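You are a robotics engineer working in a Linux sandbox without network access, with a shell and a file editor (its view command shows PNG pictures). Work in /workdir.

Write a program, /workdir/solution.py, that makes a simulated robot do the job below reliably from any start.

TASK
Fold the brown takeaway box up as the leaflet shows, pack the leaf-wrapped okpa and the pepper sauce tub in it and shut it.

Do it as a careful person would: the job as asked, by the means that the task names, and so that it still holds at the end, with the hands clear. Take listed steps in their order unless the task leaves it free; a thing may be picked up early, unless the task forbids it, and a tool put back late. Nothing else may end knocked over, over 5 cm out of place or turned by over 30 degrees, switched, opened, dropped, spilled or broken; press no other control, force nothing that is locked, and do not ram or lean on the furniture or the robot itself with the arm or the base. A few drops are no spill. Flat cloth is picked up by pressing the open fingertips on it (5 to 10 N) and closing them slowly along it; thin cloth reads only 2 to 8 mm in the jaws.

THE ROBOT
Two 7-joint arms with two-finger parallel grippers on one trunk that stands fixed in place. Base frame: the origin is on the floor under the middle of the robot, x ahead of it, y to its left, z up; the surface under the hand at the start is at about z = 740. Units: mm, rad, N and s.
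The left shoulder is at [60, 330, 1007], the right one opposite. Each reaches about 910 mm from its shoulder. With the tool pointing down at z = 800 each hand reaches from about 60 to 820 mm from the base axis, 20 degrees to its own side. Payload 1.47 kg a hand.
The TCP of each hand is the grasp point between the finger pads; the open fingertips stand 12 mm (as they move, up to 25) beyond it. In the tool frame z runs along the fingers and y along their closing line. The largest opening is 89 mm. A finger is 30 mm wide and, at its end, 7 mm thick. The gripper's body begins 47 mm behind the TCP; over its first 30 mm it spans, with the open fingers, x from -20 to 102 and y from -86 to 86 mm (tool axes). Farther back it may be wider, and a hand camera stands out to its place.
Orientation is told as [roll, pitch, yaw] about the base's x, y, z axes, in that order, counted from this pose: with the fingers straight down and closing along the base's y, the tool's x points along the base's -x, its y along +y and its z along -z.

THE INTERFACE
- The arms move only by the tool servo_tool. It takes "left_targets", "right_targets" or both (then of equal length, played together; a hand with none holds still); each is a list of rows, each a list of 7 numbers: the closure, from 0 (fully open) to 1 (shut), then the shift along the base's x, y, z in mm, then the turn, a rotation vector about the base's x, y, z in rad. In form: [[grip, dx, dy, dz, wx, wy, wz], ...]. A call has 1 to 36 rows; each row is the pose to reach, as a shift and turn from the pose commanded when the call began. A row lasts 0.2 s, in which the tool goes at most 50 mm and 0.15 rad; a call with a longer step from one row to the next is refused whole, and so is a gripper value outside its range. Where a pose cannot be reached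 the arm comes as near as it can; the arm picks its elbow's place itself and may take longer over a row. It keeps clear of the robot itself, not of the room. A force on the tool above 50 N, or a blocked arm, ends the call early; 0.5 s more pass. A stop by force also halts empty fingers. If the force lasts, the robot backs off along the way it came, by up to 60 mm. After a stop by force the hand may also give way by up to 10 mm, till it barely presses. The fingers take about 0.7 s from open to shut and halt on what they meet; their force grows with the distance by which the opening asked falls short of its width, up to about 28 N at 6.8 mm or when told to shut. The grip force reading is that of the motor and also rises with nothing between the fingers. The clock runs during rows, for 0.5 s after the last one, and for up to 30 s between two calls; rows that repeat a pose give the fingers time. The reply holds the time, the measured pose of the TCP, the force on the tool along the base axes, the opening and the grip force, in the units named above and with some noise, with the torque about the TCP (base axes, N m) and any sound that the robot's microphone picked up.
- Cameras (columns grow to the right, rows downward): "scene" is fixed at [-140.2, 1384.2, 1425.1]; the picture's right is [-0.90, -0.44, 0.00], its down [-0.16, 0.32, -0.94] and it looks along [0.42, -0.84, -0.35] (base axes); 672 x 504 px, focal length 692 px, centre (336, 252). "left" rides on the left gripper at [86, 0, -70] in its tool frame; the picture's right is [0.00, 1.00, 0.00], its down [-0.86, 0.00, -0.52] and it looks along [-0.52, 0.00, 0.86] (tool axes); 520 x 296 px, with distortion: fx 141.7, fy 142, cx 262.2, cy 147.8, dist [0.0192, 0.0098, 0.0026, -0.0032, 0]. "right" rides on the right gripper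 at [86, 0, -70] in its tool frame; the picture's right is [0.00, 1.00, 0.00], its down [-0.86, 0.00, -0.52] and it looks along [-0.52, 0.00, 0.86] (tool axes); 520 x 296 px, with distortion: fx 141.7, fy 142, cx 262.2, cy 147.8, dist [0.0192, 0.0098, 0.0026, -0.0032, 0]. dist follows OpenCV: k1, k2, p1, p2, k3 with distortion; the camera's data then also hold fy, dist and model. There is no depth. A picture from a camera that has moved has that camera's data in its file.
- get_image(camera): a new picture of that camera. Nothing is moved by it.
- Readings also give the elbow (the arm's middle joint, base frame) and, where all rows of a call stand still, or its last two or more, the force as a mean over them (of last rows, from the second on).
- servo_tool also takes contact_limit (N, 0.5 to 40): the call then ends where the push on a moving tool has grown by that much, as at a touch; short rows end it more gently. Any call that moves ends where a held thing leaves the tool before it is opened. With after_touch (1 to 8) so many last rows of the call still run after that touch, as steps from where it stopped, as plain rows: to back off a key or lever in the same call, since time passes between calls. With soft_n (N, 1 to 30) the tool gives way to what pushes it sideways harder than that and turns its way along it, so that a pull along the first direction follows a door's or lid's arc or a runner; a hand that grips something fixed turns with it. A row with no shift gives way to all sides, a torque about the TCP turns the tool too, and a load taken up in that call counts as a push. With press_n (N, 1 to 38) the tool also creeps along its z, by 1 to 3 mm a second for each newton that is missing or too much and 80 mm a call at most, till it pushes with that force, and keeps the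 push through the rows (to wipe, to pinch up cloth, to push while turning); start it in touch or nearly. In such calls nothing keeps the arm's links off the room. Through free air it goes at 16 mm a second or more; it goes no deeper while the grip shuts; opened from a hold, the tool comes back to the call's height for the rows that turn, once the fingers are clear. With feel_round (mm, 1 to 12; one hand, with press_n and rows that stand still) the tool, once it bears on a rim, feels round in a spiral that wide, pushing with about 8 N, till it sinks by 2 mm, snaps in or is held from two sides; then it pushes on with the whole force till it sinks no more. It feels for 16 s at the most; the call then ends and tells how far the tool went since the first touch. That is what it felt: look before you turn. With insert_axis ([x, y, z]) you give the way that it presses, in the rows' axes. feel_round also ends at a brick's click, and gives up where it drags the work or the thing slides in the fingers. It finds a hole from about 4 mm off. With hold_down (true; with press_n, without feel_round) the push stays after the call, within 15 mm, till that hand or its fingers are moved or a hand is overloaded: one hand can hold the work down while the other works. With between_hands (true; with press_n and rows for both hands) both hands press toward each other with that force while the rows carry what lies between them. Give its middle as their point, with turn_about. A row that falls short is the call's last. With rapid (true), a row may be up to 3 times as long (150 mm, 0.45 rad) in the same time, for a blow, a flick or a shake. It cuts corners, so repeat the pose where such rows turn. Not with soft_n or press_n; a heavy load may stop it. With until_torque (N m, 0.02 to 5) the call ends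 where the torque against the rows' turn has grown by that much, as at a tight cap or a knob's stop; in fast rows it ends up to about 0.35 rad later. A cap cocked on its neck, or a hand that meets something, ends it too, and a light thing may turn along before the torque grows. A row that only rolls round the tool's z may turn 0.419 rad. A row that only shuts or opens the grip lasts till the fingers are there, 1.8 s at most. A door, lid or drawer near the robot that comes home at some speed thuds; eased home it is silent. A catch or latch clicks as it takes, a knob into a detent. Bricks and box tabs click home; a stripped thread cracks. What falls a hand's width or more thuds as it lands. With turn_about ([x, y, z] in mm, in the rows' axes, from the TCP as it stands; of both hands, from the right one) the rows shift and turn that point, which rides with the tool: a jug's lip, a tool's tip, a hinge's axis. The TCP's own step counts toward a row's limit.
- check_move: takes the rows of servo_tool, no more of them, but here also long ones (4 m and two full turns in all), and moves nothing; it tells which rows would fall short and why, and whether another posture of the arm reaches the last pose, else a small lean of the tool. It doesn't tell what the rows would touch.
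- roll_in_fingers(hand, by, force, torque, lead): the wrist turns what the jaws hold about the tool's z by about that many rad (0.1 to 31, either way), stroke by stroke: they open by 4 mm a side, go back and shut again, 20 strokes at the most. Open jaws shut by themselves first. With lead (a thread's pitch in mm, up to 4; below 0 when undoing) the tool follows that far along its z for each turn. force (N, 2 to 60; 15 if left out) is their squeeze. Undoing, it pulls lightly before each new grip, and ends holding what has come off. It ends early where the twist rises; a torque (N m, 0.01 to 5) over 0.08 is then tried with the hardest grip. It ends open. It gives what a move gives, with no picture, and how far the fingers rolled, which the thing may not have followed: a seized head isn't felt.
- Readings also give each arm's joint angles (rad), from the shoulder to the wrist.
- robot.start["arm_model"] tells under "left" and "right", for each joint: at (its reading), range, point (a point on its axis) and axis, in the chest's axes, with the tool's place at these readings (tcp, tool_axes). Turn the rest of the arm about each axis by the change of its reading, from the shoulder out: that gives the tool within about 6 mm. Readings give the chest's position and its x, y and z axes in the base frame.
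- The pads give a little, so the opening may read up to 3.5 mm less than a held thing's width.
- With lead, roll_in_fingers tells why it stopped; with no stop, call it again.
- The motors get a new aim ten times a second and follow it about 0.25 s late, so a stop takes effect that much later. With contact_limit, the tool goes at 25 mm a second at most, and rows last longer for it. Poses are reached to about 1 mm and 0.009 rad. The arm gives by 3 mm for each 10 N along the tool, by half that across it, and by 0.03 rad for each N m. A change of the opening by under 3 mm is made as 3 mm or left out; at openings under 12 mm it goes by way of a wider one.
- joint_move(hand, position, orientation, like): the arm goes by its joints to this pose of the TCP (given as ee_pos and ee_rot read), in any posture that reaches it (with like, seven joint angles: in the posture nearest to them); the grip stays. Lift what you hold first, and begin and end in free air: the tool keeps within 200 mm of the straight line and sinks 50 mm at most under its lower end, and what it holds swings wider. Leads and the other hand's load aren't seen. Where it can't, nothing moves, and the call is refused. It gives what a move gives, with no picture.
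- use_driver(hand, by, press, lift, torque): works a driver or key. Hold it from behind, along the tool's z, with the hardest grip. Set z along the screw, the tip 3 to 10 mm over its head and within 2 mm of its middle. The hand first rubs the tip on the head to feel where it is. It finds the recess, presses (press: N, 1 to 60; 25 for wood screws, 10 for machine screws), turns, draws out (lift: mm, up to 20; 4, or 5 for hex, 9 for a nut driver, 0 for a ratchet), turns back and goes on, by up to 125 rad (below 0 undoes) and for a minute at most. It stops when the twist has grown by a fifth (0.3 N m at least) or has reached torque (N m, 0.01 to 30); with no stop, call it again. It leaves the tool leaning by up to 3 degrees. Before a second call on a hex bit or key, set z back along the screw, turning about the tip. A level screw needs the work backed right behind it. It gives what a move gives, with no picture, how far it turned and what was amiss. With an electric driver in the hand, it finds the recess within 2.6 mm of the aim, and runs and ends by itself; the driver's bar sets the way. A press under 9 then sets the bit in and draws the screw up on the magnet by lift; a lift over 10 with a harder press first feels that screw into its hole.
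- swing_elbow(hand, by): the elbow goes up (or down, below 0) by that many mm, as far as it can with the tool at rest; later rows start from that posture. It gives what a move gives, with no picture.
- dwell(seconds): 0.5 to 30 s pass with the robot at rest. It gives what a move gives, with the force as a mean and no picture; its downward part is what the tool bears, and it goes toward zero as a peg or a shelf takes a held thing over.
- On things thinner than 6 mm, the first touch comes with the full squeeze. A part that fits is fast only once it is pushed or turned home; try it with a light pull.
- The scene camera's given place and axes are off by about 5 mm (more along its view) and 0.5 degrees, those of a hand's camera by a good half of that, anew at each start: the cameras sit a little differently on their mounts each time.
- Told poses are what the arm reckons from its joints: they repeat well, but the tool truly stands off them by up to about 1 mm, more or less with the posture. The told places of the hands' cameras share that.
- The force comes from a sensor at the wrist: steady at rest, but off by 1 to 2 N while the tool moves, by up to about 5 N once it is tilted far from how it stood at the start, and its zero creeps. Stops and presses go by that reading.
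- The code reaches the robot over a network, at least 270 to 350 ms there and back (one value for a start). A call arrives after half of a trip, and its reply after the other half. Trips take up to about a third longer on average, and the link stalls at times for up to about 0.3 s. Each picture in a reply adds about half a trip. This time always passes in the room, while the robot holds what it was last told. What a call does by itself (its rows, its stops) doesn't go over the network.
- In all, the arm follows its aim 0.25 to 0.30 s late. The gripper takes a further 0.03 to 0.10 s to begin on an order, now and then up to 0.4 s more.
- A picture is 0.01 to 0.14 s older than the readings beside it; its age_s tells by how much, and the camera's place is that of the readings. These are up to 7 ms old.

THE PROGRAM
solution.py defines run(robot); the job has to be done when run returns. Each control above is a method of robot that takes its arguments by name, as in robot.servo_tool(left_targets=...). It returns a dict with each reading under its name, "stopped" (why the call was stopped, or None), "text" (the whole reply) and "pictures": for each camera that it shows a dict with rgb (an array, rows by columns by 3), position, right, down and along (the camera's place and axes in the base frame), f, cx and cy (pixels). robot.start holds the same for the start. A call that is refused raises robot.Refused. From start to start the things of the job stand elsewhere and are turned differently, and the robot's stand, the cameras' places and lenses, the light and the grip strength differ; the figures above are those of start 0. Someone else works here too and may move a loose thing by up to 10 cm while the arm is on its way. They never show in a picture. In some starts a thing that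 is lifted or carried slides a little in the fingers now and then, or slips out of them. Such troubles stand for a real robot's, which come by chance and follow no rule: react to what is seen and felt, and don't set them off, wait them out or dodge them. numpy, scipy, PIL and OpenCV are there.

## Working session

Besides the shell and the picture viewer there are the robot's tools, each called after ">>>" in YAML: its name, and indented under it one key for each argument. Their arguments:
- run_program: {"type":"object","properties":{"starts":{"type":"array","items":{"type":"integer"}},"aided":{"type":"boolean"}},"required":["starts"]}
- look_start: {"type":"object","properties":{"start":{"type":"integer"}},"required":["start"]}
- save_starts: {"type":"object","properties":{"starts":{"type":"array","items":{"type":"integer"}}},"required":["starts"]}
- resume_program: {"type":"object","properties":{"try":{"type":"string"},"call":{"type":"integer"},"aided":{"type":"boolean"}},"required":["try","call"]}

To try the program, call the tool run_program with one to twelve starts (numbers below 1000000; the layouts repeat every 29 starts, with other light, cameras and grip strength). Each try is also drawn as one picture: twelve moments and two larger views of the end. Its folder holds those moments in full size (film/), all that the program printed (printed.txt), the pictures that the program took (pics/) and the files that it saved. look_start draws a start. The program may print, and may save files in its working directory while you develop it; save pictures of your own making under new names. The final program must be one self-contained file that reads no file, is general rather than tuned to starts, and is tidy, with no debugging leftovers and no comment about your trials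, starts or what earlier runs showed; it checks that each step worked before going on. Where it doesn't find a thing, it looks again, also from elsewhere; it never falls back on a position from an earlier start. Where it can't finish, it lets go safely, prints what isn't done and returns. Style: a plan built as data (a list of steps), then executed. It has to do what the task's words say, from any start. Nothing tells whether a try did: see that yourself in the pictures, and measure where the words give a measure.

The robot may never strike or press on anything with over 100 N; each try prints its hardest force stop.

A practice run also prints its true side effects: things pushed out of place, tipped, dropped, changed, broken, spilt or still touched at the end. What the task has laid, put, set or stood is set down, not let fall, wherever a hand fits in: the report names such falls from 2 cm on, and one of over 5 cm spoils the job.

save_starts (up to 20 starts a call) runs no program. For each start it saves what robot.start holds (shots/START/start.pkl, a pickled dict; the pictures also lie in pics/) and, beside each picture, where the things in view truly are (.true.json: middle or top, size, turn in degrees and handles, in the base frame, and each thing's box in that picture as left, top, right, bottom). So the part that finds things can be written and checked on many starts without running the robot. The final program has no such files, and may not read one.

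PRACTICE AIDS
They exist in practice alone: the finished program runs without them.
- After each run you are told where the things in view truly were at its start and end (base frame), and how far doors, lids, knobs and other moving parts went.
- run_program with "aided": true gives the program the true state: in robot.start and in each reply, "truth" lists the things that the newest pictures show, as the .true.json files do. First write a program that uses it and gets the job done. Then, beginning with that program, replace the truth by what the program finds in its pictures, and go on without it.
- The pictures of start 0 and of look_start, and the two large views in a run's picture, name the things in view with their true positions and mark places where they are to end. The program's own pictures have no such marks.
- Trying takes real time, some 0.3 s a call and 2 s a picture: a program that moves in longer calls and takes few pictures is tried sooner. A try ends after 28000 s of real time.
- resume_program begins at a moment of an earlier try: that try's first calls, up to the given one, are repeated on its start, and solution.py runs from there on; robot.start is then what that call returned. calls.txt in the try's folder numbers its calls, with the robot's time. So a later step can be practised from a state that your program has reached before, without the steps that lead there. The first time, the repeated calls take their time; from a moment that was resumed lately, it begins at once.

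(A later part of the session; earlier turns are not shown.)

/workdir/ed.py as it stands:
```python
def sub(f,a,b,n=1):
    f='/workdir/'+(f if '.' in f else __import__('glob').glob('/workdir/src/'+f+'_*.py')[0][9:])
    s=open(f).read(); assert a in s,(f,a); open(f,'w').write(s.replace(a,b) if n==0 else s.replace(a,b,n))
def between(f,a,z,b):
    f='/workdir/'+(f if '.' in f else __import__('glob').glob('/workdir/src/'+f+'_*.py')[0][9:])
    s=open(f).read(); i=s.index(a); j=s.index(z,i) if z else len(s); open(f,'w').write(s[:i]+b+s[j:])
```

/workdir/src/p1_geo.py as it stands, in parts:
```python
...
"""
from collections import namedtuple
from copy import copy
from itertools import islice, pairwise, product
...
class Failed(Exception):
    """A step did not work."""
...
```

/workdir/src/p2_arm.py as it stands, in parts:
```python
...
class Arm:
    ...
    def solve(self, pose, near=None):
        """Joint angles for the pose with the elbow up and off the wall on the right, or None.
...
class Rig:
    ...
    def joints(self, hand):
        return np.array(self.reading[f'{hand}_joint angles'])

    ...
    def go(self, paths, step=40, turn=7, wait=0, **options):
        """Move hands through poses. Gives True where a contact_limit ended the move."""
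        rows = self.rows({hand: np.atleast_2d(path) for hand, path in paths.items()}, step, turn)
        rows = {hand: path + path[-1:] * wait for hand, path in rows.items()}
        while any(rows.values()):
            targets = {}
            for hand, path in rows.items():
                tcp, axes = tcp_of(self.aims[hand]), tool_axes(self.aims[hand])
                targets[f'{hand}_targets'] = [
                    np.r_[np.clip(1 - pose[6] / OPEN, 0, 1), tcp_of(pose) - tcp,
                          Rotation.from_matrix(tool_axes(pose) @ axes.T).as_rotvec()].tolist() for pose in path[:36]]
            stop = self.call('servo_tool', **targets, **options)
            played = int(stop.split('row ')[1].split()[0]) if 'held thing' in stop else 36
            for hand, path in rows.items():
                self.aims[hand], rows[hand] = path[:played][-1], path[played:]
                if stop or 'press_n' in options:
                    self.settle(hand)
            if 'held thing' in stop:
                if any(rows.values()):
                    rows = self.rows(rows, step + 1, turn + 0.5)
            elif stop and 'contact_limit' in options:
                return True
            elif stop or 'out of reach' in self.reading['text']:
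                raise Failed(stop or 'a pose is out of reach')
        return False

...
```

```bash
cd /workdir && cat src/p4*.py
```

```text
# ---------------------------------------------------------------- the workplace
ROOMY = 15.0                            # clearance beyond which one way is as good as another


class Job:
    """The robot, and what it knows of the box and of the things round it."""

    def __init__(self, robot):
        self.rig = Rig(robot)
        self.mounts = {hand: np.zeros(6) for hand in HANDS}
        self.box = self.board = self.leaflet = None
        self.room = cKDTree([[2000, 0, 0]])
        self.creased = {}               # angles below which creases no longer spring back
        self.packed = {}                # the foods in the tray, and their u
        self.surveyed, self.overviews = False, 0

    # ---- moving through free air

    def clearance(self, poses, floor=-np.inf):
        """The least spare reach and room of hands at these pairs of poses; it stops at floor."""
        least = ROOMY
        for pair in poses:
            shapes = []
            for hand, pose in pair.items():
                arm = self.rig.arms[hand]
                joints = arm.solve(pose)
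                if joints is None:
                    return -np.inf
                shapes.append(arm.balls(joints, pose[6]))
                least = min(least, arm.spare_reach(pose), 70 * arm.spare_turn(joints), gap_to(self.room, shapes[-1]))
            if len(shapes) == 2:
                least = min(least, gap_between(*shapes))
            if least <= floor:
                break
        return least

    def gap_round(self, box):
        return self.room.query(box.placed())[0].min()

    def is_free(self, hand, stops):
        """Whether the arm can swing through these joint angles."""
        other, opening = self.rig.balls(OTHER[hand]), self.rig.aims[hand][6]
        card = cKDTree(self.box.placed()) if self.box else self.room
        gaps = []
        for first, second in pairwise([self.rig.joints(hand), *stops]):
            for joints in np.linspace(first, second, int(np.abs(second - first).max() / 0.1) + 2):
                balls = self.rig.arms[hand].balls(joints, opening)
                gaps.append([gap_between(balls, other), gap_to(self.room, balls), gap_to(card, balls),
                             (balls[:-5, 2] - balls[:-5, 3]).min() - TABLE, balls[:, 1].min() - ELBOW_LIMIT + 40])
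        at_ends = np.min([gaps[0], gaps[-1]], axis=0).clip(max=40)
        return (np.min(gaps, axis=0) > at_ends - 0.4 * np.abs(at_ends) - 1).all()

    def routes(self, hand, pose):
        """Lists of joint angles that lead to the pose: straight, then over the top."""
        arm, joints = self.rig.arms[hand], self.rig.joints(hand)

        def above(end, height, near):
            stops = (arm.solve(shifted(end, rise * Z), near) for rise in np.arange(TABLE + height - end[2], 0, -40))
            return next((stop for stop in stops if stop is not None), near)

        for height, near in ((260, None), (360, None), (260, joints), (360, joints)):
            goal, parked = arm.solve(pose, near), arm.solve(PARKED[hand])
            if goal is not None:
                up, down = above(self.rig.pose(hand), height, joints), above(pose, height, goal)
                yield from ([*vias, goal] for vias in ([], [up], [down], [up, down], [up, parked, down]))

    def free_route(self, hand, pose):
        return next((stops for stops in self.routes(hand, pose) if self.is_free(hand, stops)), None)

    def travel(self, hand, pose):
        """Swing the arm to the pose. While no way is free, park the other arm, and then go straight up first."""
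        self.make_room(hand, [pose])
        stops = self.free_route(hand, pose)
        if stops is None and OTHER[hand] not in self.rig.holding and pose is not PARKED[hand]:
            self.park(OTHER[hand])
            stops = self.free_route(hand, pose)
        raised = resting_on(self.rig.aims[hand], 250)
        if stops is None and raised[2] > self.rig.aims[hand][2] and self.clearance([{hand: raised}]) > 0:
            self.rig.go({hand: raised}, step=20, wait=2)
            stops = self.free_route(hand, pose)
        if stops is None:
            raise Failed(f'there is no free way for the {hand} arm')
        for stop in stops:
            self.rig.swing(hand, stop)
        if abs(self.rig.aims[hand][6] - pose[6]) > 3:
            self.rig.go({hand: pose}, wait=3)

    def park(self, hand):
        if np.linalg.norm(self.rig.aims[hand][:3] - PARKED[hand][:3]) > 30:
            self.travel(hand, PARKED[hand])

    def make_room(self, hand, poses):
        """Park the other arm if it is idle and near to where this one is going."""
        other, arm = OTHER[hand], self.rig.arms[hand]
        if other in self.rig.holding or poses[0] is PARKED[hand]:
            return
        for pose in poses:
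            joints = arm.solve(pose)
            if joints is not None and gap_between(arm.balls(joints, pose[6]), self.rig.balls(other)) < ROOMY:
                self.park(other)

    def let_go(self):
        """Open whatever pinches the box and take both hands off it."""
        for hand in sorted(HANDS, key=lambda hand: hand in self.rig.holding):
            self.rig.settle(hand)
            if self.rig.reading[f'{hand}_finger_force'] > 3 and self.rig.pose(hand)[6] > 1.5:
                self.rig.grip(hand, min(OPEN, self.rig.pose(hand)[6] + 14))
            if hand in self.rig.holding or self.rig.aims[hand][2] < TABLE + 100:
                self.rig.withdraw(hand)

    # ---- looking

    def view(self, hand):
        picture = self.rig.robot.get_image(camera=hand)['pictures'][hand]
        return View(picture, hand, self.mounts[hand], self.rig.balls(OTHER[hand]))

    def fit(self, views, unknown=(), least=0.75):
        """Measure the box's place, and the unknown creases whatever their angle, in these views.

        At least this share of its outline has to be found where the fit puts it.
        """
        views = [view.without(board_points(self.board)) for view in views]
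        box, best = self.box, None
        for attempt in range(3):
            if attempt:
                box = search_box(views, box if attempt == 1 else self.box, anywhere=attempt > 1)
            box = guess_angles(views, box, {name: self.creased.get(name, 0) for name in unknown})
            slack = {name: 8 if name in unknown else 2 for name, angle in box.angles.items() if angle}
            box, share, doubt = fit_box(views, box, slack)
            rival = best is not None and best.frame.distance_to(box.frame) > 15
            if share > least + 0.2 * rival and doubt < 2:
                best, least = box, share
            if best and least > 0.75:
                break
        if best is None:
            raise Failed('the box is not where it should be')
        self.box = best

    def look(self, *hands):
        """Measure the box's place from where the hands are, though they may see little of it."""
        expected = self.box.frame
        self.fit([self.view(hand) for hand in hands], least=0.42)
        if expected.distance_to(self.box.frame) > 30:
            raise Failed('the box has moved')

    def outlook(self, hand, yaw, u=0, w=170):
        """A pose from which the hand's camera looks down on the box, or as near to it as it gets."""
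        for nearer in range(0, 300, 25):
            pose = self.box.frame.pose(*np.array([u, 0]) + 15 * cs(yaw), w, yaw, gap=OPEN)
            way = (self.rig.arms[hand].shoulder - pose[:3]) * [1, 1, 0]
            pose = shifted(pose, nearer * way / np.linalg.norm(way))
            if self.clearance([{hand: pose}]) >= ROOMY:
                return pose
        return None

    def views_from(self, hand, yaws, u=0, w=170):
        """Views of the box, one after the other, with the hand turned to those yaws that it can take."""
        poses = [pose for pose in (self.outlook(hand, yaw, u, w) for yaw in yaws) if pose is not None]
        if not poses:
            raise Failed(f'the {hand} camera cannot get over the box')
        for pose in poses:
            if gap_between(np.array([[*pose[:3], 120]]), self.rig.balls(OTHER[hand])) < 0:
                self.park(OTHER[hand])
            self.travel(hand, pose)
            yield self.view(hand)

    def inspect(self, unknown=(), u=0):
        """Measure the box from above, with more views till they suffice. The lid may stand upright."""
        views, height = [], 235 if 'lid' in unknown else 170
        for view in islice(self.views_from('left', (180, 90, 0, -90), u, height), 3):
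            views.append(view)
            try:
                return self.fit(views, unknown)
            except Failed:
                continue
        self.fit(views, unknown, least=0.6)

    def floor(self, place):
        """How high the ground is at this place."""
        return BOARD_TOP if np.abs(self.board.local(place.origin)).max() < 90 else CARD

    def seek(self, food):
        """Look for a piece of food over the board, then on the way to the box, and then round the board."""
        board, box = self.board.origin, self.box.frame.origin
        for spot in (board, (board + box) / 2, box, board - 100 * X, board + 100 * X, board - 120 * Y):
            for yaw in (-90, 0):
                pose = WORLD.pose(*spot[:2], 190, yaw, gap=OPEN)
                if self.clearance([{'right': pose}]) > 0:
                    self.travel('right', pose)
                    place = food.find(self.view('right'), self.floor)
                    if place is not None:
                        return place
        raise Failed(f'the {food.name} is not to be seen')

    def note_packed(self, food, place):
        """Whether food at this place lies in the tray and leaves its other half free."""
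        ends = self.box.frame.local(place.point(np.outer([-1, 1], X) * (food.length - FOOD_WIDTH) / 2))
        if (np.abs(ends[:, :2]) < np.array([END, SIDE]) - FOOD_WIDTH / 2 + 3).all() and abs(ends[:, 0].mean()) > 22:
            self.packed[food.name] = ends[:, 0].mean()
        return food.name in self.packed

    def check_packed(self, food):
        view = next(self.views_from('right', (0, -90, 90, 180)))
        self.fit([view], least=0.5)
        place = food.find(view, self.floor)
        if place is not None:
            self.note_packed(food, place)

    def overview(self):
        """Pictures of the whole table from high up, each time from somewhat other places."""
        views, aside = [], 35 * cs(110 * self.overviews) * (self.overviews > 0)
        self.overviews += 1
        for hand, *place, yaw in (('right', 380, -150, 0), ('right', 420, -100, -90),
                                  ('left', 400, 260, 5), ('left', 430, 440, 30)):
            self.travel(hand, WORLD.pose(*place + aside, 280, yaw, gap=OPEN))
            views.append(self.view(hand))
        return views

    def find_again(self, unknown):
        try:
            self.inspect(unknown)
        except Failed:
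            self.fit(self.overview(), unknown)

    def survey(self):
        """Find the blank and the things round it, and learn how the cameras sit on the hands."""
        views = self.overview()
        self.box = fit_box(views, search_box(views, Box(WORLD), anywhere=True))[0]
        self.board, leaflet = find_board(views, self.box), find_leaflet(views)
        if self.board is None or leaflet is None:
            raise Failed('the board or the leaflet is not to be seen')
        self.leaflet = cKDTree(leaflet_points(leaflet))
        self.room = cKDTree(np.vstack([board_points(self.board), self.leaflet.data, cloth_points(views)]))
        for hand in ('right', 'left'):
            views = list(islice(self.views_from(hand, SIGN[hand] * np.array([0, 90, 180, 270, 45, 135]), 20, 130), 3))
            self.box, share, _ = fit_box(views, search_box(views[-1:], self.box), calibrate=True)
            if share < 0.82:
                self.mounts[hand][:] = 0
                raise Failed('the blank does not lie still')
        self.surveyed = True
```

```bash
cd /workdir && cat src/p5*.py
```

```text
# ---------------------------------------------------------------- ways to work on the box
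# Each class is one way of doing a step. poses(frame) gives the pairs of poses that have to be
# free for it with the box at that place, and run(job) does it.

class Pinch:
    """A hand that pinches a side wall at u, leaning by pitch, while the tray is tipped by tilt."""

    def __init__(self, hand, side, yaw, tilt=0, pitch=0, u=0):
        self.hand, self.side, self.yaw, self.tilt, self.pitch, self.u = hand, side, yaw, tilt, pitch, u

    def pose(self, frame, height=16, gap=0, slope=88):
        s, (out, up) = SIGN[self.side], cs(slope) * height
        point = [END, 0, CARD / 2] + rot(Y, self.tilt) @ [self.u - END, s * (SIDE + out), up]
        return frame.pose(*point, self.yaw, (self.pitch, s * (90 - slope)), gap)

    def take(self, job, height=16):
        rig, hand, name = job.rig, self.hand, f'{self.side} side'
        job.travel(hand, drawn_back(self.pose(job.box.frame, height, 44), 110))
        job.look(hand)
        astride = self.pose(job.box.frame, height, 44, min(job.box.angles[name] + 4, 88))
        rig.go({hand: [drawn_back(astride, 55), astride]}, step=20, wait=1)
        rig.holding.add(hand)
        rig.go({hand: [self.pose(job.box.frame, height, gap) for gap in (30, 20, 10, 0)]}, wait=4)
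        if not 1 < rig.pose(hand)[6] < 9:
            raise Failed('the side wall is not in the fingers')
        job.box = job.box.with_angles({name: max(87, job.box.angles[name])})

    def release(self, job):
        job.rig.grip(self.hand, 24)
        job.rig.withdraw(self.hand)


def slide_box(job, goal):
    """Take the box by a side wall and slide it to the goal, round whatever is in the way."""
    start = job.box.frame
    change = start.change_to(goal)
    paths = []
    for via in product((0, -60, 60), (0, 60, 120, -60), (0, -0.5, 0.5)):
        middle = start.place + change / 2 + np.multiply(via, [1, 1, change[2]])
        places = np.r_[np.linspace(start.place, middle, 8), np.linspace(middle, start.place + change, 8)[1:]]
        paths.append([Frame(*place) for place in places])
    pinches = [Pinch(hand, side, yaw, job.box.angles['base']) for hand, side, yaw in product(HANDS, HANDS, (180, 0))
               if job.box.angles[f'{side} side'] > 60]

    def clearance(choice, floor):
        """Room that is lacking at an end of the path is no fault near that end."""
        path, pinch = choice
        gaps = np.array([job.gap_round(Box(frame, job.box.angles)) for frame in path])
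        near_ends = [[max(0, 1 - end.distance_to(frame) / 50) for end in (start, goal)] for frame in path]
        least = min(ROOMY, (gaps + np.max(near_ends * np.maximum(ROOMY - gaps[[0, -1]], 0), axis=1)).min())
        if least <= floor:
            return least
        return min(least, job.clearance([{pinch.hand: pinch.pose(frame, gap=44)} for frame in path], floor))

    path, pinch = best_of(product(paths, pinches), clearance)
    job.make_room(pinch.hand, [pinch.pose(frame) for frame in path])
    pinch.take(job)
    path[0] = job.box.frame
    job.rig.go({pinch.hand: [pinch.pose(frame, 17.5) for frame in path]}, step=15, turn=4, wait=2)
    job.box = Box(goal, job.box.angles)
    pinch.release(job)
    job.look(pinch.hand)


def best_of(choices, clearance):
    """The first choice with plenty of room, or else the one with most."""
    best, most = None, -ROOMY
    for choice in choices:
        room = clearance(choice, most)
        if room > most:
            best, most = choice, room
        if most >= ROOMY:
            break
    if best is None:
        raise Failed('there is no room to work')
    return best


class EdgeWork:
    """One hand lifts a flat flap by its edge while the other holds the box down."""

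    def __init__(self, hand, yaw, crease, outward, length, hold):
        self.hand, self.holder, self.yaw, self.length, self.hold = hand, OTHER[hand], yaw, length, hold
        self.crease, self.outward = np.array(crease, float), np.array(outward, float)

    def holding(self, frame, w=CARD):
        u, v, yaw, lean = self.hold
        return resting_on(frame.pose(u, v, 0, yaw, lean), w)

    def pad(self, frame, out, w, lean=5, gap=44):
        """The pose with the outer pad's lower edge this far out from the crease, and this high."""
        back, up = gap / 2 * cs(lean)
        return frame.pose(*self.crease + self.outward * (out - back), w + up, self.yaw, self.outward * lean, gap)

    def hover(self, frame):
        return self.pad(frame, self.length + 6, 100)

    def take_hold(self, job):
        job.travel(self.hand, self.hover(job.box.frame))
        job.travel(self.holder, self.holding(job.box.frame, 110))
        job.look(self.hand, self.holder)
        job.rig.hold_down(self.holder, self.holding(job.box.frame), 30)
        job.look(self.hand)

    def touch_table(self, job):
        """Bring the pad down beside the flap's edge. Gives the height at which it grazes the table."""
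        rig, frame, out = job.rig, job.box.frame, self.length + 6
        rig.go({self.hand: [self.pad(frame, out, 25), self.pad(frame, out, 5)]}, wait=2)
        unloaded, w = rig.force(self.hand), 0.5
        while w > -3.5:
            rig.go({self.hand: self.pad(frame, out, w)}, step=2, wait=2)
            if (rig.force(self.hand) - unloaded)[2] > 1.3:
                break
            w -= 0.8
        return w, unloaded

    def catch(self, job, push, angles):
        """Press the pad against the edge and raise it by friction. Gives whether it came along."""
        rig, frame = job.rig, job.box.frame
        outward = frame.axes @ np.r_[self.outward, 0]
        w, unloaded = self.touch_table(job)
        rows = [self.pad(frame, 6 + self.length * cs(angle)[0], w + (self.length - 3) * cs(angle)[1])
                for angle in [0] * 12 + list(angles)]
        rig.go({self.hand: rows}, wait=1, press_n=push, insert_axis=(-outward).tolist())
        return np.linalg.norm(rig.force(self.hand) - unloaded) > 2

    def back_off(self, job):
        job.rig.go({self.hand: shifted(job.rig.aims[self.hand], job.box.frame.axes @ np.r_[self.outward * 24, 0])},
                   step=10, wait=3)
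        job.rig.settle(self.hand)


class FoldFlap(EdgeWork):
    """Lift a flap, fold it well beyond upright and let it spring back."""

    def __init__(self, name, hand, yaw, u, hold):
        crease, outward = PANELS[name][1:3]
        length, self.overfold = {'side': (WALL, 151), 'wing': (WING, 162), 'flap': (FLAP, 128)}[name.split()[-1]]
        super().__init__(hand, yaw, (u, crease[1]), outward, length, hold)
        self.name = name

    def behind(self, frame, angle):
        """The pose with the pad on the flap's outer face."""
        out, up = (self.length - 10) * cs(angle) + CARD / 2 * cs(angle - 90)
        return self.pad(frame, out, CARD / 2 + up, np.interp(angle, [70, 120], [5, 28]))

    def poses(self, frame):
        mine = (self.behind(frame, self.overfold), self.pad(frame, self.length + 16, 0), self.hover(frame))
        return [{self.hand: pose, self.holder: self.holding(frame)} for pose in mine] + [
            {self.hand: self.hover(frame), self.holder: self.holding(frame, 110)}]

    def raise_edge(self, job):
        """Each catch leaves the edge a little higher, till the pad can take it half way up."""
        for push, top in ((11, 28), (8, 50), (12, 28), (8, 50)):
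            caught = self.catch(job, push, np.linspace(0, top, 7)[1:])
            self.back_off(job)
            if caught and top > 45:
                return
        raise Failed(f'the edge of the {self.name} does not come up')

    def run(self, job):
        rig, hand = job.rig, self.hand
        self.take_hold(job)
        frame, angle = job.box.frame, job.box.angles[self.name]
        if angle < 30:
            self.raise_edge(job)
            rig.go({hand: [self.pad(frame, self.length + 8, 4)] + [self.behind(frame, a) for a in (15, 30, 45)]}, step=10)
        else:
            rig.go({hand: [self.pad(frame, self.length + 6, 30), self.behind(frame, min(angle - 20, 60))]}, step=15)
        rig.go({hand: [self.behind(frame, a) for a in np.linspace(60, self.overfold, 12)]})
        rig.dwell(9)
        rig.go({hand: [self.behind(frame, a) for a in np.linspace(self.overfold, self.overfold / 2, 6)]})
        rig.withdraw(hand)
        rig.withdraw(self.holder)
        ears = {ear: -10 for ear, (parent, *_) in PANELS.items() if parent == self.name}
        job.box = job.box.with_angles(ears | {self.name: 0.58 * self.overfold})
        job.inspect([self.name], 0.7 * self.crease[0])


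def side_folds(job):
    """The ways to raise a side wall that is still down."""
    points = job.box.placed()
    raised = cKDTree(np.vstack([points[points[:, 2] > TABLE + 8], [0, 0, 0]]))
    stances = ((0, 0, 22), (0, 0, 10), (-40, -22, 8), (40, 22, 8))
    for (u, lengthwise, away), swap, yaw, holder_yaw, side in product(
            stances, (False, True), (180, 0), (180, 0, 90, -90), HANDS):
        hold = (u, -38 * SIGN[side], holder_yaw, (lengthwise, -away * SIGN[side]))
        way = FoldFlap(f'{side} side', OTHER[side] if swap else side, yaw, u, hold)
        pose = way.holding(job.box.frame)
        if job.box.angles[way.name] < 65 and gap_to(raised, hand_balls(tcp_of(pose), tool_axes(pose), 0)) > 3:
            yield way


class FoldEars:
    """Push both ears of a side wall round while the other hand pinches the opposite wall."""

    def __init__(self, side):
        self.hand, self.s = side, SIGN[side]
        self.pinch = Pinch(OTHER[side], OTHER[side], 180)
        self.ears = {f'{side} front ear': -1, f'{side} back ear': 1}

    def behind(self, frame, end, angle, height=22, off=0):
        """The pose with a corner of the shut fingers on the ear's outer face."""
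        out, up = cs(82)
        upward, inward, outward = np.array([0, self.s * out, up]), np.array([0, -self.s * up, out]), end * X
        along, across = 40 * cs(angle) + (CARD / 2 + off) * cs(angle - 90)
        corner = np.array([end * 73.2, self.s * SIDE, CARD / 2]) + height * upward + along * outward + across * inward
        return frame.pose(*corner + 15 * outward + np.interp(angle, [90, 91], [-12, 12]) * inward, 180, (0, self.s * 8))

    def poses(self, frame):
        return [{self.hand: self.behind(frame, end, angle, height, off), self.pinch.hand: self.pinch.pose(frame)}
                for end in (1, -1) for angle, height, off in ((0, 22, 28), (0, 90, 28), (95, 22, 0))]

    def run(self, job):
        rig, hand = job.rig, self.hand
        flat = {name: end for name, end in self.ears.items() if job.box.angles[name] < 65}
        job.travel(hand, self.behind(job.box.frame, next(iter(flat.values()), -1), 0, 110, 28))
        self.pinch.take(job)
        job.look(hand)
        frame = job.box.frame
        for end in flat.values():
            rig.go({hand: [self.behind(frame, end, 0, height, 28) for height in (80, 22)]})
            rig.go({hand: [self.behind(frame, end, a) for a in (*range(0, 91, 10), *np.linspace(91, 160, 8))]}, step=8)
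            rig.dwell(8)
            rig.go({hand: [self.behind(frame, end, a) for a in (140, 120, 100)] + [self.behind(frame, end, 100, 80)]})
        rig.withdraw(hand)
        self.pinch.release(job)
        job.box = job.box.with_angles(dict.fromkeys(flat, 87) | {f'{hand} side': 74})
        upright = Pinch(hand, hand, 180)
        upright.take(job)
        upright.release(job)
        job.inspect(flat)


class RollFront(EdgeWork):
    """Raise the front wall, roll its inner half over the ears and press the tabs into their slots."""

    def __init__(self):
        super().__init__('right', -90, (-END, 0), (-1, 0), 105.4, (35, 0, 90, (22, 0)))

    def inner_pad(self, frame, u, w, lean, gap):
        back, down = gap / 2 * cs(lean)
        return frame.pose(u - back, 0, w - down, self.yaw, (-lean, 0), gap)

    def finger_back(self, frame, wall, fold, off=0, lean=None, gap=0):
        """The pose with the inner fingertip's back on the inner wall, or off it, with the walls at these angles."""
        out, w = 56.8 * cs(wall) + 34 * cs(wall + fold) + (CARD / 2 + off) * cs(wall + fold - 90)
        lean = np.interp(wall + fold, [90, 145, 165], [35, 20, 6]) if lean is None else lean
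        return self.inner_pad(frame, *np.array([-END - out, CARD / 2 + w]) - 7 * cs(lean), lean, gap)

    def underneath(self, frame, out, w=9, lean=25):
        return self.inner_pad(frame, *np.array([-END - out, w]) - 7 * cs(lean), lean, 0)

    def rolling(self, frame, angle, lean):
        """The jaws astride the upright wall, with the inner wall turned down by this angle."""
        u, w = np.array([-68.8, 51.4]) + min(31 + angle / 15, 34) * cs(-angle) + CARD / 2 * cs(90 - angle)
        return self.inner_pad(frame, u, w, lean, (u + 79) / cs(lean)[0])

    def palm(self, frame, w, gap, lean=53):
        return frame.pose(-78.6 + gap / 2, 5, w, self.yaw, (0, -lean), gap)

    def poses(self, frame):
        mine = (self.underneath(frame, 85, 13, 35), self.pad(frame, 80, 35, -15), self.rolling(frame, 15, 14),
                self.rolling(frame, 75, 1), self.palm(frame, 20, 14), self.hover(frame))
        return [{self.hand: pose, self.holder: self.holding(frame)} for pose in mine]

    def sprung_back(self, job, top, inner):
        """Note how the walls will stand if they are let go, since their outline hardly shows it."""
        least = {'front wall': 52, 'wall top': top, 'inner wall': inner}
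        job.box = job.box.with_angles({name: max(job.box.angles[name], angle) for name, angle in least.items()})
        job.creased['front wall'] = 50

    def kink(self, job):
        """Bend the inner wall up. The pad pushes hard and slanting down, so that the other creases stay flat."""
        rig, hand, frame = job.rig, self.hand, job.box.frame
        if not self.catch(job, 11, (2, 4, 6)):
            raise Failed('the edge of the inner wall does not come up')
        for stage in ((98, 16, -2), (94, 24, -12), (88, 31, -15)):
            rig.go({hand: self.pad(frame, *stage)}, step=1.5, turn=2, wait=1,
                   press_n=21, insert_axis=frame.axes[:, 0].tolist())
        rig.go({hand: [self.pad(frame, 76, 38, -12, 38), self.pad(frame, 66, 45, -5, 34)]}, step=3, turn=3, wait=2)
        rig.go({hand: [self.pad(frame, 95, 45), self.pad(frame, 115, 45), self.hover(frame)]}, wait=2)
        rig.settle(hand)
        job.box = job.box.with_angles({'inner wall': 33})
        job.look(hand)

    def raise_wall(self, job):
        """Push the inner wall with the shut fingers till it lies nearly level, and open them across the front wall.

        A front wall that lies flat rises with it. One that has been creased stays as it stands.
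        """
        rig, frame, angles = job.rig, job.box.frame, job.box.angles
        wall, fold = angles['front wall'], angles['wall top'] + angles['inner wall']
        if wall < 25:
            path = [self.underneath(frame, 120, 70), self.underneath(frame, 120), self.underneath(frame, 100, 9, 28),
                    self.underneath(frame, 85, 13, 35)]
            first, last = (-5, 66), (90, 75)
        else:
            path = [shifted(self.finger_back(frame, wall, fold, 25), rise * Z) for rise in (30, 0)]
            first, last = (wall, fold), (wall, 165 - wall)
        rig.go({self.hand: path[:2]}, wait=2)
        rig.go({self.hand: path[2:] + [self.finger_back(frame, *stage) for stage in np.linspace(first, last, 10)]},
               step=4, wait=1)
        rig.go({self.hand: [self.finger_back(frame, *last, 0, 5, gap) for gap in range(0, 51, 10)]}, wait=4)
        rig.go({self.hand: self.finger_back(frame, *last, 0, 14, 50)}, step=4, wait=1)
        if wall >= 25:
            rig.go({self.hand: self.finger_back(frame, *last, 0, 22, 42)}, step=4, wait=2)
        self.sprung_back(job, 0, 45)

    def roll(self, job, unloaded):
        """With the outer pad behind the front wall, turn the inner wall down."""
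        rig, hand, frame = job.rig, self.hand, job.box.frame
        push = 0
        for turn in ((0, 20), (15, 14), (30, 8), (45, 5), (60, 3), (75, 1)):
            blocked = rig.go({hand: self.rolling(frame, *turn)}, step=4, wait=2, contact_limit=20)
            lengthwise, _, upward = (rig.force(hand) - unloaded) @ frame.axes
            if blocked or abs(lengthwise) > 10:
                raise Failed('the inner wall does not turn down')
            push = max(push, upward)
        if push < 2:
            raise Failed('the finger is not on the inner wall')
        self.sprung_back(job, 27, 72)
        rig.go({hand: self.palm(frame, 22, 13, 0)}, step=4, wait=4)

    def lock(self, job):
        """Lean over, press the wall's top with the palm and work the jaws till both tabs click."""
        rig, hand, frame = job.rig, self.hand, job.box.frame
        rig.go({hand: [self.palm(frame, 26, 13, 25), self.palm(frame, 33, 13)]}, step=3, turn=4, wait=2)
        for gap in (9, 0, 15, 0, 15, 0, 15):
            rig.go({hand: opened(rig.aims[hand], gap)}, wait=10, press_n=36, hold_down=True, insert_axis=[0, 0, -1])
            if gap == 15 and rig.heard.count('click') >= 2:
                rig.dwell(6)
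                break
        rig.go({hand: self.palm(frame, 40, 18)}, step=4, wait=3)
        rig.go({hand: [self.palm(frame, 55, 20, 25), self.palm(frame, 110, 20, 0)]}, step=10, wait=2)
        rig.settle(hand)
        if rig.heard.count('click') < 2:
            raise Failed('the tabs do not click home')

    def run(self, job):
        self.take_hold(job)
        if job.box.angles['front wall'] + job.box.angles['inner wall'] < 20:
            self.kink(job)
        unloaded, job.rig.heard = job.rig.force(self.hand), ''
        self.raise_wall(job)
        self.roll(job, unloaded)
        self.lock(job)
        job.rig.withdraw(self.holder)
        job.box = job.box.with_angles({'front wall': 89, 'wall top': 87, 'inner wall': 93, 'left side': 89, 'right side': 89})
        job.inspect()
```

```bash
cd /workdir && cat src/p6*.py src/p7*.py
```

```text
class TipTray:
    """Pinch a side wall and tip the tray about the back crease, through these tilts."""

    def __init__(self, hand, side, yaw, tilts):
        self.hand, self.side, self.yaw, self.tilts = hand, side, yaw, tilts

    def pinch(self, tilt):
        camera_on_top = self.yaw == 180
        return Pinch(self.hand, self.side, self.yaw, tilt, tilt - max(self.tilts) * (0.5 if camera_on_top else 0.3), 25)

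    def poses(self, frame):
        return [{self.hand: drawn_back(self.pinch(tilt).pose(frame, 22, 44), back)}
                for tilt, back in (*product(self.tilts, [0]), (self.tilts[0], 110), (self.tilts[-1], 60))]

    def run(self, job):
        self.pinch(self.tilts[0]).take(job, 22)
        for first, last in pairwise(self.tilts):
            path = [self.pinch(tilt).pose(job.box.frame, 22.5) for tilt in np.linspace(first, last, 24)]
            job.rig.go({self.hand: path}, wait=2)
            if last > 80:
                job.rig.dwell(9)
                job.box = job.box.with_angles({'back wall': self.tilts[-1]})
        job.box = job.box.with_angles({'base': self.tilts[-1]})
        self.pinch(self.tilts[-1]).release(job)
        job.inspect(['base', 'back wall'], 100)


def tray_tips(*tilts):
    return lambda job: [TipTray(hand, side, yaw, (job.box.angles['base'], *tilts))
                        for hand, side, yaw in product(HANDS, HANDS, (0, 180))]


def lid_folds(name, u, yaws, hold):
    """The ways to fold a flap of the lid, which has to lie on the table for it."""
    def ways(job):
        if job.box.angles['base'] < job.box.angles['back wall'] / 2:
            return tray_tips(job.box.angles['back wall'])(job)
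        return [FoldFlap(name, 'left', yaw, u, hold) for yaw in yaws]
    return ways


class Pack:
    """Pick up a piece of food and set it down in the tray, at u along its middle."""

    LOW, HIGH = 62, 125

    def __init__(self, food, u, yaw):
        self.food, self.u, self.hand, self.yaw = food, u, 'right', yaw

    def over_berth(self, frame, w):
        return frame.pose(self.u, 0, w, self.yaw, gap=self.food.squeeze)

    def poses(self, frame):
        return [{self.hand: self.over_berth(frame, w)} for w in (10, self.HIGH)]

    def grasp(self, job, place):
        """The pose low over the food from which the wrist has the shortest turn to the berth."""
        arm, goal = job.rig.arms[self.hand], self.over_berth(job.box.frame, self.LOW)
        turns = [0, 180] if self.food is OKPA else goal[3] - place.heading + np.array([0, 45, -45, 90, -90])
        roll = arm.solve(goal)[6]

        def clearance(pose, _):
            ends = [arm.solve(shifted(pose, rise * Z)) for rise in (-50, self.HIGH - self.LOW)]
            if any(joints is None or abs(joints[6] - roll) > 2.4 for joints in ends):
                return -np.inf
            return min(gap_to(job.leaflet, arm.balls(joints, pose[6])) for joints in ends)

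        poses = [place.pose(0, 0, self.LOW, turn, gap=66) for turn in turns]
        return best_of(sorted(poses, key=lambda pose: abs(wrap(pose[3] - goal[3]))), clearance)

    def reach_for(self, job, place):
        """Come down astride the food, looking on the way, till the fingertips are just over the ground."""
        rig, hand = job.rig, self.hand
        pose = self.grasp(job, place)
        job.travel(hand, shifted(pose, (self.HIGH - self.LOW) * Z))
        for _ in range(2):
            place, before = self.food.find(job.view(hand), job.floor, place), place
            if place is None or np.linalg.norm(place.origin - before.origin) > 20:
                raise Failed(f'the {self.food.name} has moved')
            pose[:4] += [*place.origin - before.origin, wrap(2 * (place.heading - before.heading)) / 2]
            rig.go({hand: pose}, step=20, wait=2)
        rig.go({hand: shifted(pose, -self.LOW * Z)}, step=3, contact_limit=3)
        ground = rig.pose(hand)[2] - TABLE
        if ground > BOARD_TOP + 5:
            raise Failed(f'something is in the way beside the {self.food.name}')
        rig.go({hand: shifted(pose, (ground + 5 - self.LOW) * Z)}, wait=1)

    def squeeze(self, job):
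        """Shut the jaws, and anew with another opening till the force is within the food's range."""
        gap, (least, most) = self.food.squeeze, self.food.grip
        for _ in range(4):
            job.rig.grip(self.hand, 58, gap + 5, gap)
            force = job.rig.reading[f'{self.hand}_finger_force']
            if least < force < most or not self.holds(job):
                break
            gap += np.clip((force - (least + most) / 2) / 2.3, -1.5, 2)

    def holds(self, job):
        return job.rig.aims[self.hand][6] + 0.6 < job.rig.pose(self.hand)[6] < 60

    def carry(self, job, pose):
        """Take the food over the walls to this place."""
        here = job.rig.aims[self.hand]
        for end in (here, opened(pose, here[6])):
            if self.holds(job):
                job.rig.go({self.hand: shifted(end, (TABLE + self.food.lift - end[2]) * Z)}, step=20, turn=5, wait=1)
        if not self.holds(job):
            raise Failed(f'the {self.food.name} is not in the fingers')

    def lower(self, job):
        """Go down till the food lies flat; if it stands on one end, give way as it tips. Gives whether it lies."""
        rig, hand = job.rig, self.hand
        for touch in (dict(contact_limit=5), dict(contact_limit=9, soft_n=1.5), dict(contact_limit=9, soft_n=1)):
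            rig.go({hand: resting_on(rig.aims[hand], 2)}, step=3, **touch)
            rig.settle(hand)
            if rig.pose(hand)[2] < TABLE + BOARD_TOP + 13:
                return True
        return False

    def release(self, job):
        job.rig.grip(self.hand, 61)
        job.rig.withdraw(self.hand, self.HIGH)

    def deliver(self, job):
        """Bring what the jaws hold into the tray, or else back to where it lay."""
        origin = job.rig.aims[self.hand]
        try:
            self.carry(job, self.over_berth(job.box.frame, 0))
            job.look(self.hand)
            self.carry(job, self.over_berth(job.box.frame, 0))
            if not self.lower(job):
                raise Failed(f'the {self.food.name} does not go down into the box')
        except Failed:
            self.carry(job, origin)
            self.lower(job)
            self.release(job)
            raise
        self.release(job)

    def run(self, job):
        job.make_room(self.hand, [self.over_berth(job.box.frame, self.HIGH)])
        place = job.seek(self.food)
        if not job.note_packed(self.food, place):
            self.reach_for(job, place)
            self.squeeze(job)
            self.deliver(job)
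            job.check_packed(self.food)


def packings(food, yaws):
    """The ways to pack this food: at the back of the tray, or at its front if the back is taken."""
    return lambda job: [Pack(food, -30 if sum(job.packed.values()) > 0 else 30, yaw) for yaw in yaws]


def on_lid(back, lid, along, off=0):
    """The point (u, w) this far along the lid and off it to the inside, with back wall and lid at these angles."""
    return [END, CARD / 2] + WALL * cs(back) + along * cs(back + lid) + off * cs(back + lid + 90)


class ShutLid:
    """The left hand brings the lid over; the right one keeps the box from sliding and tucks the flap in."""

    # back wall, lid, where along the lid the fingertip pushes, the hand's lean and its opening
    SWING = ((52, 6, 118, 55, 0), (63, 9, 108, 52, 0), (72, 10, 92, 48, 0), (80, 12, 76, 45, 0), (88, 18, 72, 40, 0),
             (90, 30, 72, 40, 30), (90, 45, 72, 38, 70))

    def __init__(self, back, lid):
        self.back, self.lid = back, lid

    def pushing(self, frame, back, lid, along, lean, gap, off=4):
        u, w = on_lid(back, lid, along, -off) + gap / 2 * cs(-lean)
        return frame.pose(u, 0, w, 90, (lean, 0), gap)

    def astride(self, frame, lid):
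        """One finger on the lid and the other behind the back wall."""
        first, second = on_lid(90, lid, 72, -2), np.array([END + 2, 40])
        (u, w), (along, up) = (first + second) / 2, second - first
        return frame.pose(u, 0, w, 90, (-np.degrees(np.arctan2(up, along)), 0), np.hypot(along, up))

    def in_front(self, frame, u, w):
        u, w = [u, w] - 15 * cs(25)
        return frame.pose(u, 0, w, 0, (-25, 0), 50)

    def tucking(self, frame, lid, flap, along, push):
        u, w = on_lid(90, lid, LID) + along * cs(90 + lid + flap) + CARD / 2 * cs(lid + flap)
        return self.in_front(frame, u + push, w)

    def behind(self, frame, along=175):
        return self.pushing(frame, self.back, self.lid, along, 55, 0, 42)

    def poses(self, frame):
        return [{'left': self.behind(frame), 'right': self.in_front(frame, -110, 120)},
                {'left': self.pushing(frame, 90, 30, 72, 40, 30), 'right': self.in_front(frame, -79, 42)},
                {'left': self.astride(frame, 78), 'right': self.tucking(frame, 77, 104, 18, 4)},
                {'left': self.astride(frame, 93), 'right': self.in_front(frame, -150, 130)}]

    def run(self, job):
        rig = job.rig
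        job.travel('left', self.behind(job.box.frame))
        job.travel('right', self.in_front(job.box.frame, -110, 120))
        job.look('right', 'left')
        frame = job.box.frame
        rig.holding.update(HANDS)
        rig.go({'right': [self.in_front(frame, u, w) for u, w in ((-90, 80), (-90, 42), (-79, 42))]}, step=15)
        swing = [stage for stage in self.SWING if stage[0] + stage[1] > min(self.back + self.lid, 110)]
        rig.go({'left': [self.behind(frame), self.behind(frame, 120)] + [self.pushing(frame, *stage) for stage in swing]},
               step=10, turn=4, wait=1)
        rig.go({'left': self.astride(frame, 58)}, step=5, turn=4, wait=2)
        rig.go({'right': [self.in_front(frame, -108, w) for w in (50, 118)]}, step=15)
        rig.go({'left': self.astride(frame, 66)}, step=5, turn=4, wait=2)
        rig.go({'right': [self.tucking(frame, 66, flap, 22, push) for flap, push in (
            (25, -4), (50, -4), (74, -3), (85, 0), (95, 2), (104, 4))]}, step=3, wait=2)
        rig.go({'right': [self.tucking(frame, lid, 104, 18, 4) for lid in (70, 74, 77)],
                'left': [self.astride(frame, lid + 1) for lid in (70, 74, 77)]}, step=2, wait=2)
        rig.go({'right': [self.in_front(frame, -85, 80), self.in_front(frame, -150, 130)]}, step=10, wait=1)
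        rig.holding.discard('right')
        if rig.go({'left': [self.astride(frame, lid) for lid in (82, 86, 90, 93)]}, step=2, wait=2, contact_limit=6):
            job.box = job.box.with_angles({'back wall': 51, 'lid': 48, 'flap': 62})
            raise Failed('the flap does not go in')
        rig.dwell(9)
        rig.go({'left': drawn_back(rig.aims['left'], 15)}, step=3)
        rig.withdraw('left')
        job.box = job.box.with_angles({'back wall': 88, 'lid': 92, 'flap': 87})
        job.inspect(['back wall', 'lid'], 130)


# ---------------------------------------------------------------- the plan
# ways(job) gives the ways to do a step, station is where the box best lies for it (x, y, heading),
# and the step is done when the panels' angles are within their ranges and the food is in the box.
Step = namedtuple('Step', 'title ways station angles food', defaults=({}, ()))
TRIES = 6
UP, SQUARE = (65, 115), (78, 104)
ACROSS, ASLANT, ALONG = (450, 215, 0), (430, 110, 50), (440, 110, 85)

PLAN = [
    Step('raise the sides', side_folds, ACROSS, {'left side': UP, 'right side': UP}),
    Step('turn the right ears in', lambda job: [FoldEars('right')], ACROSS, {'right front ear': UP, 'right back ear': UP}),
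    Step('turn the left ears in', lambda job: [FoldEars('left')], ACROSS, {'left front ear': UP, 'left back ear': UP}),
    Step('raise the front wall and lock it', lambda job: [RollFront()], (485, 205, 10),
         {'front wall': SQUARE, 'wall top': SQUARE, 'inner wall': SQUARE}),
    Step('raise the back wall', tray_tips(90, 46), ASLANT, {'back wall': (30, 95)}),
    Step('fold the left wing', lid_folds('left wing', 200, (180, 0), (180, -50, 180, (-27, 10))), ASLANT,
         {'left wing': (83, 115)}),
    Step('fold the flap', lid_folds('flap', 269.7, (90, -90), (150, 0, -90, (-20, 0))), ALONG, {'flap': (58, 100)}),
    Step('fold the right wing', lid_folds('right wing', 205, (180, 0), (200, 45, -90, (-20, 0))), ALONG,
         {'right wing': (83, 115)}),
    Step('set the tray down', tray_tips(0), ALONG, {'base': (-8, 8)}),
    Step('pack the okpa', packings(OKPA, (90, -90)), ALONG, food=[OKPA.name]),
    Step('pack the sauce tub', packings(TUB, (180, 0)), ALONG, food=[TUB.name]),
    Step('shut the lid', lambda job: [ShutLid(job.box.angles['back wall'], job.box.angles['lid'])], ALONG,
         {'back wall': UP, 'lid': SQUARE}),
]


def is_done(job, step):
    return set(job.packed) >= set(step.food) and all(
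        low <= job.box.angles[name] <= high for name, (low, high) in step.angles.items())


def stations(job, station):
    """Places for the box, the best first: where it lies if that is near the station, then round the station."""
    here = job.box.frame
    if max(job.box.angles['left side'], job.box.angles['right side']) < UP[0]:
        return [here]
    best = Frame(*station)
    offsets = product(range(-60, 101, 20), range(-80, 121, 20), range(-30, 31, 10))
    frames = sorted((Frame(*best.place + offset) for offset in offsets), key=best.distance_to)
    return [here, *frames] if here.distance_to(best) < 60 else frames


def do(job, step):
    """Choose a place and a way with room enough, bring the box there and work on it."""
    def clearance(choice, floor):
        frame, way = choice
        stays = frame is job.box.frame and job.box.angles['base'] < 10
        boxes = [Box(frame, job.box.angles | tilt) for tilt in ({}, {'base': 0})]
        least = ROOMY if stays else min(map(job.gap_round, boxes)) - 5
        return min(least, job.clearance(way.poses(frame), floor)) if least > floor else least

    frame, way = best_of(product(stations(job, step.station), step.ways(job)), clearance)
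    for _ in range(3):
        if job.box.frame.distance_to(frame) > 12:
            slide_box(job, frame)
    way.run(job)


def carry_out(job, step):
    """Work at a step till it is seen to be done. After a mishap the hands let go and the box is measured anew."""
    mishap = False
    for tries_left in range(TRIES, -1, -1):
        try:
            if mishap:
                job.let_go()
            if not job.surveyed:
                job.survey()
            elif mishap:
                job.find_again(step.angles)
            if is_done(job, step):
                return True
            if tries_left:
                do(job, step)
            mishap = False
        except Failed as trouble:
            print(f'While trying to {step.title}: {trouble}')
            mishap = True
    return False


def finish(job):
    job.let_go()
    for hand in HANDS:
        job.park(hand)


def run(robot):
    job = Job(robot)
    for number, step in enumerate(PLAN):
        if not carry_out(job, step):
            print('Not done:', '; '.join(step.title for step in PLAN[number:]))
            break
    try:
        finish(job)
    except Failed as trouble:
        print(f'The hands may not be clear: {trouble}')
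```

```bash
cd /workdir && cat > /tmp/e1.py <<'EOF'
import sys; sys.path.insert(0,'/workdir')
from ed import *
sub('p1',"from collections import namedtuple\n","import re\nfrom collections import namedtuple\n")
sub('p2',"""            played = int(stop.split('row ')[1].split()[0]) if 'held thing' in stop else 36
""","""            last_row = re.search(r'row (\\d+)', stop) if 'held thing' in stop else None
            played = max(1, int(last_row[1])) if last_row else 36
""")
sub('p6',"""        roll = arm.solve(goal)[6]

""","""        at_berth = arm.solve(goal)
        if at_berth is None:
            raise Failed('the box is out of reach')

""")
sub('p6',"abs(joints[6] - roll) > 2.4","abs(joints[6] - at_berth[6]) > 2.4")
EOF
python3 /tmp/e1.py; awk 'length>120{print FILENAME": "FNR": "length": "$0}' src/*.py; grep -rh "held thing" runs/08*/calls.txt runs/07*/log.txt runs/08*/log.txt 2>/dev/null | head -5
```

```text
src/p5_fold.py: 167: 122:             rig.go({hand: [self.pad(frame, self.length + 8, 4)] + [self.behind(frame, a) for a in (15, 30, 45)]}, step=10)
src/p5_fold.py: 349: 126:         job.box = job.box.with_angles({'front wall': 89, 'wall top': 87, 'inner wall': 93, 'left side': 89, 'right side': 89})
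src/p6_lid.py: 208: 122:         rig.go({'left': [self.behind(frame), self.behind(frame, 120)] + [self.pushing(frame, *stage) for stage in swing]},
src/p7_plan.py: 11: 123:     Step('turn the right ears in', lambda job: [FoldEars('right')], ACROSS, {'right front ear': UP, 'right back ear': UP}),
394 s l:44,0,55.8 g78 F2,-0,1 r:-73,1,61.2 g50 F-2,-1,-0 L=79 OK=30,0,19,y90,t1 j[-0.8  0.2  1.1  2.5  0.4  0.5 -0.2] stopped in row 12 (left hand): the held thing left the tool; the commanded pose is now the measured one
210 s r:-60,1,30.4 g36 IW=119 WT=10 j[ 0.5  0.8  0.6  1.5 -0.6  0.9 -0.6] stopped in row 4 (right hand): the held thing left the tool; the commanded pose is now the measured one
251 s r:-72,2,19.8 g14 F2,1,0 IW=116 LS=88 RS=88 WT=57 j[ 0.5  0.9  0.6  1.5 -0.5  1.  -0.6] stopped in row 6 (right hand): the held thing left the tool; the commanded pose is now the measured one
457 s l:44,0,55.4 g78 F1,-0,2 r:-74,-0,59.0 g50 F-2,0,0 BW=86 L=80 LF=105 j[-0.8  0.2  1.1  2.5  0.4  0.5 -0.1] stopped in row 14 (left hand): the held thing left the tool; the commanded pose is now the measured one
196 s r:-64,0,23.0 g30 F-1,-1,2 IW=129 WT=13 j[ 0.6  0.8  0.6  1.5 -0.6  1.  -0.5] stopped in row 4 (right hand): the held thing left the tool; the commanded pose is now the measured one
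```

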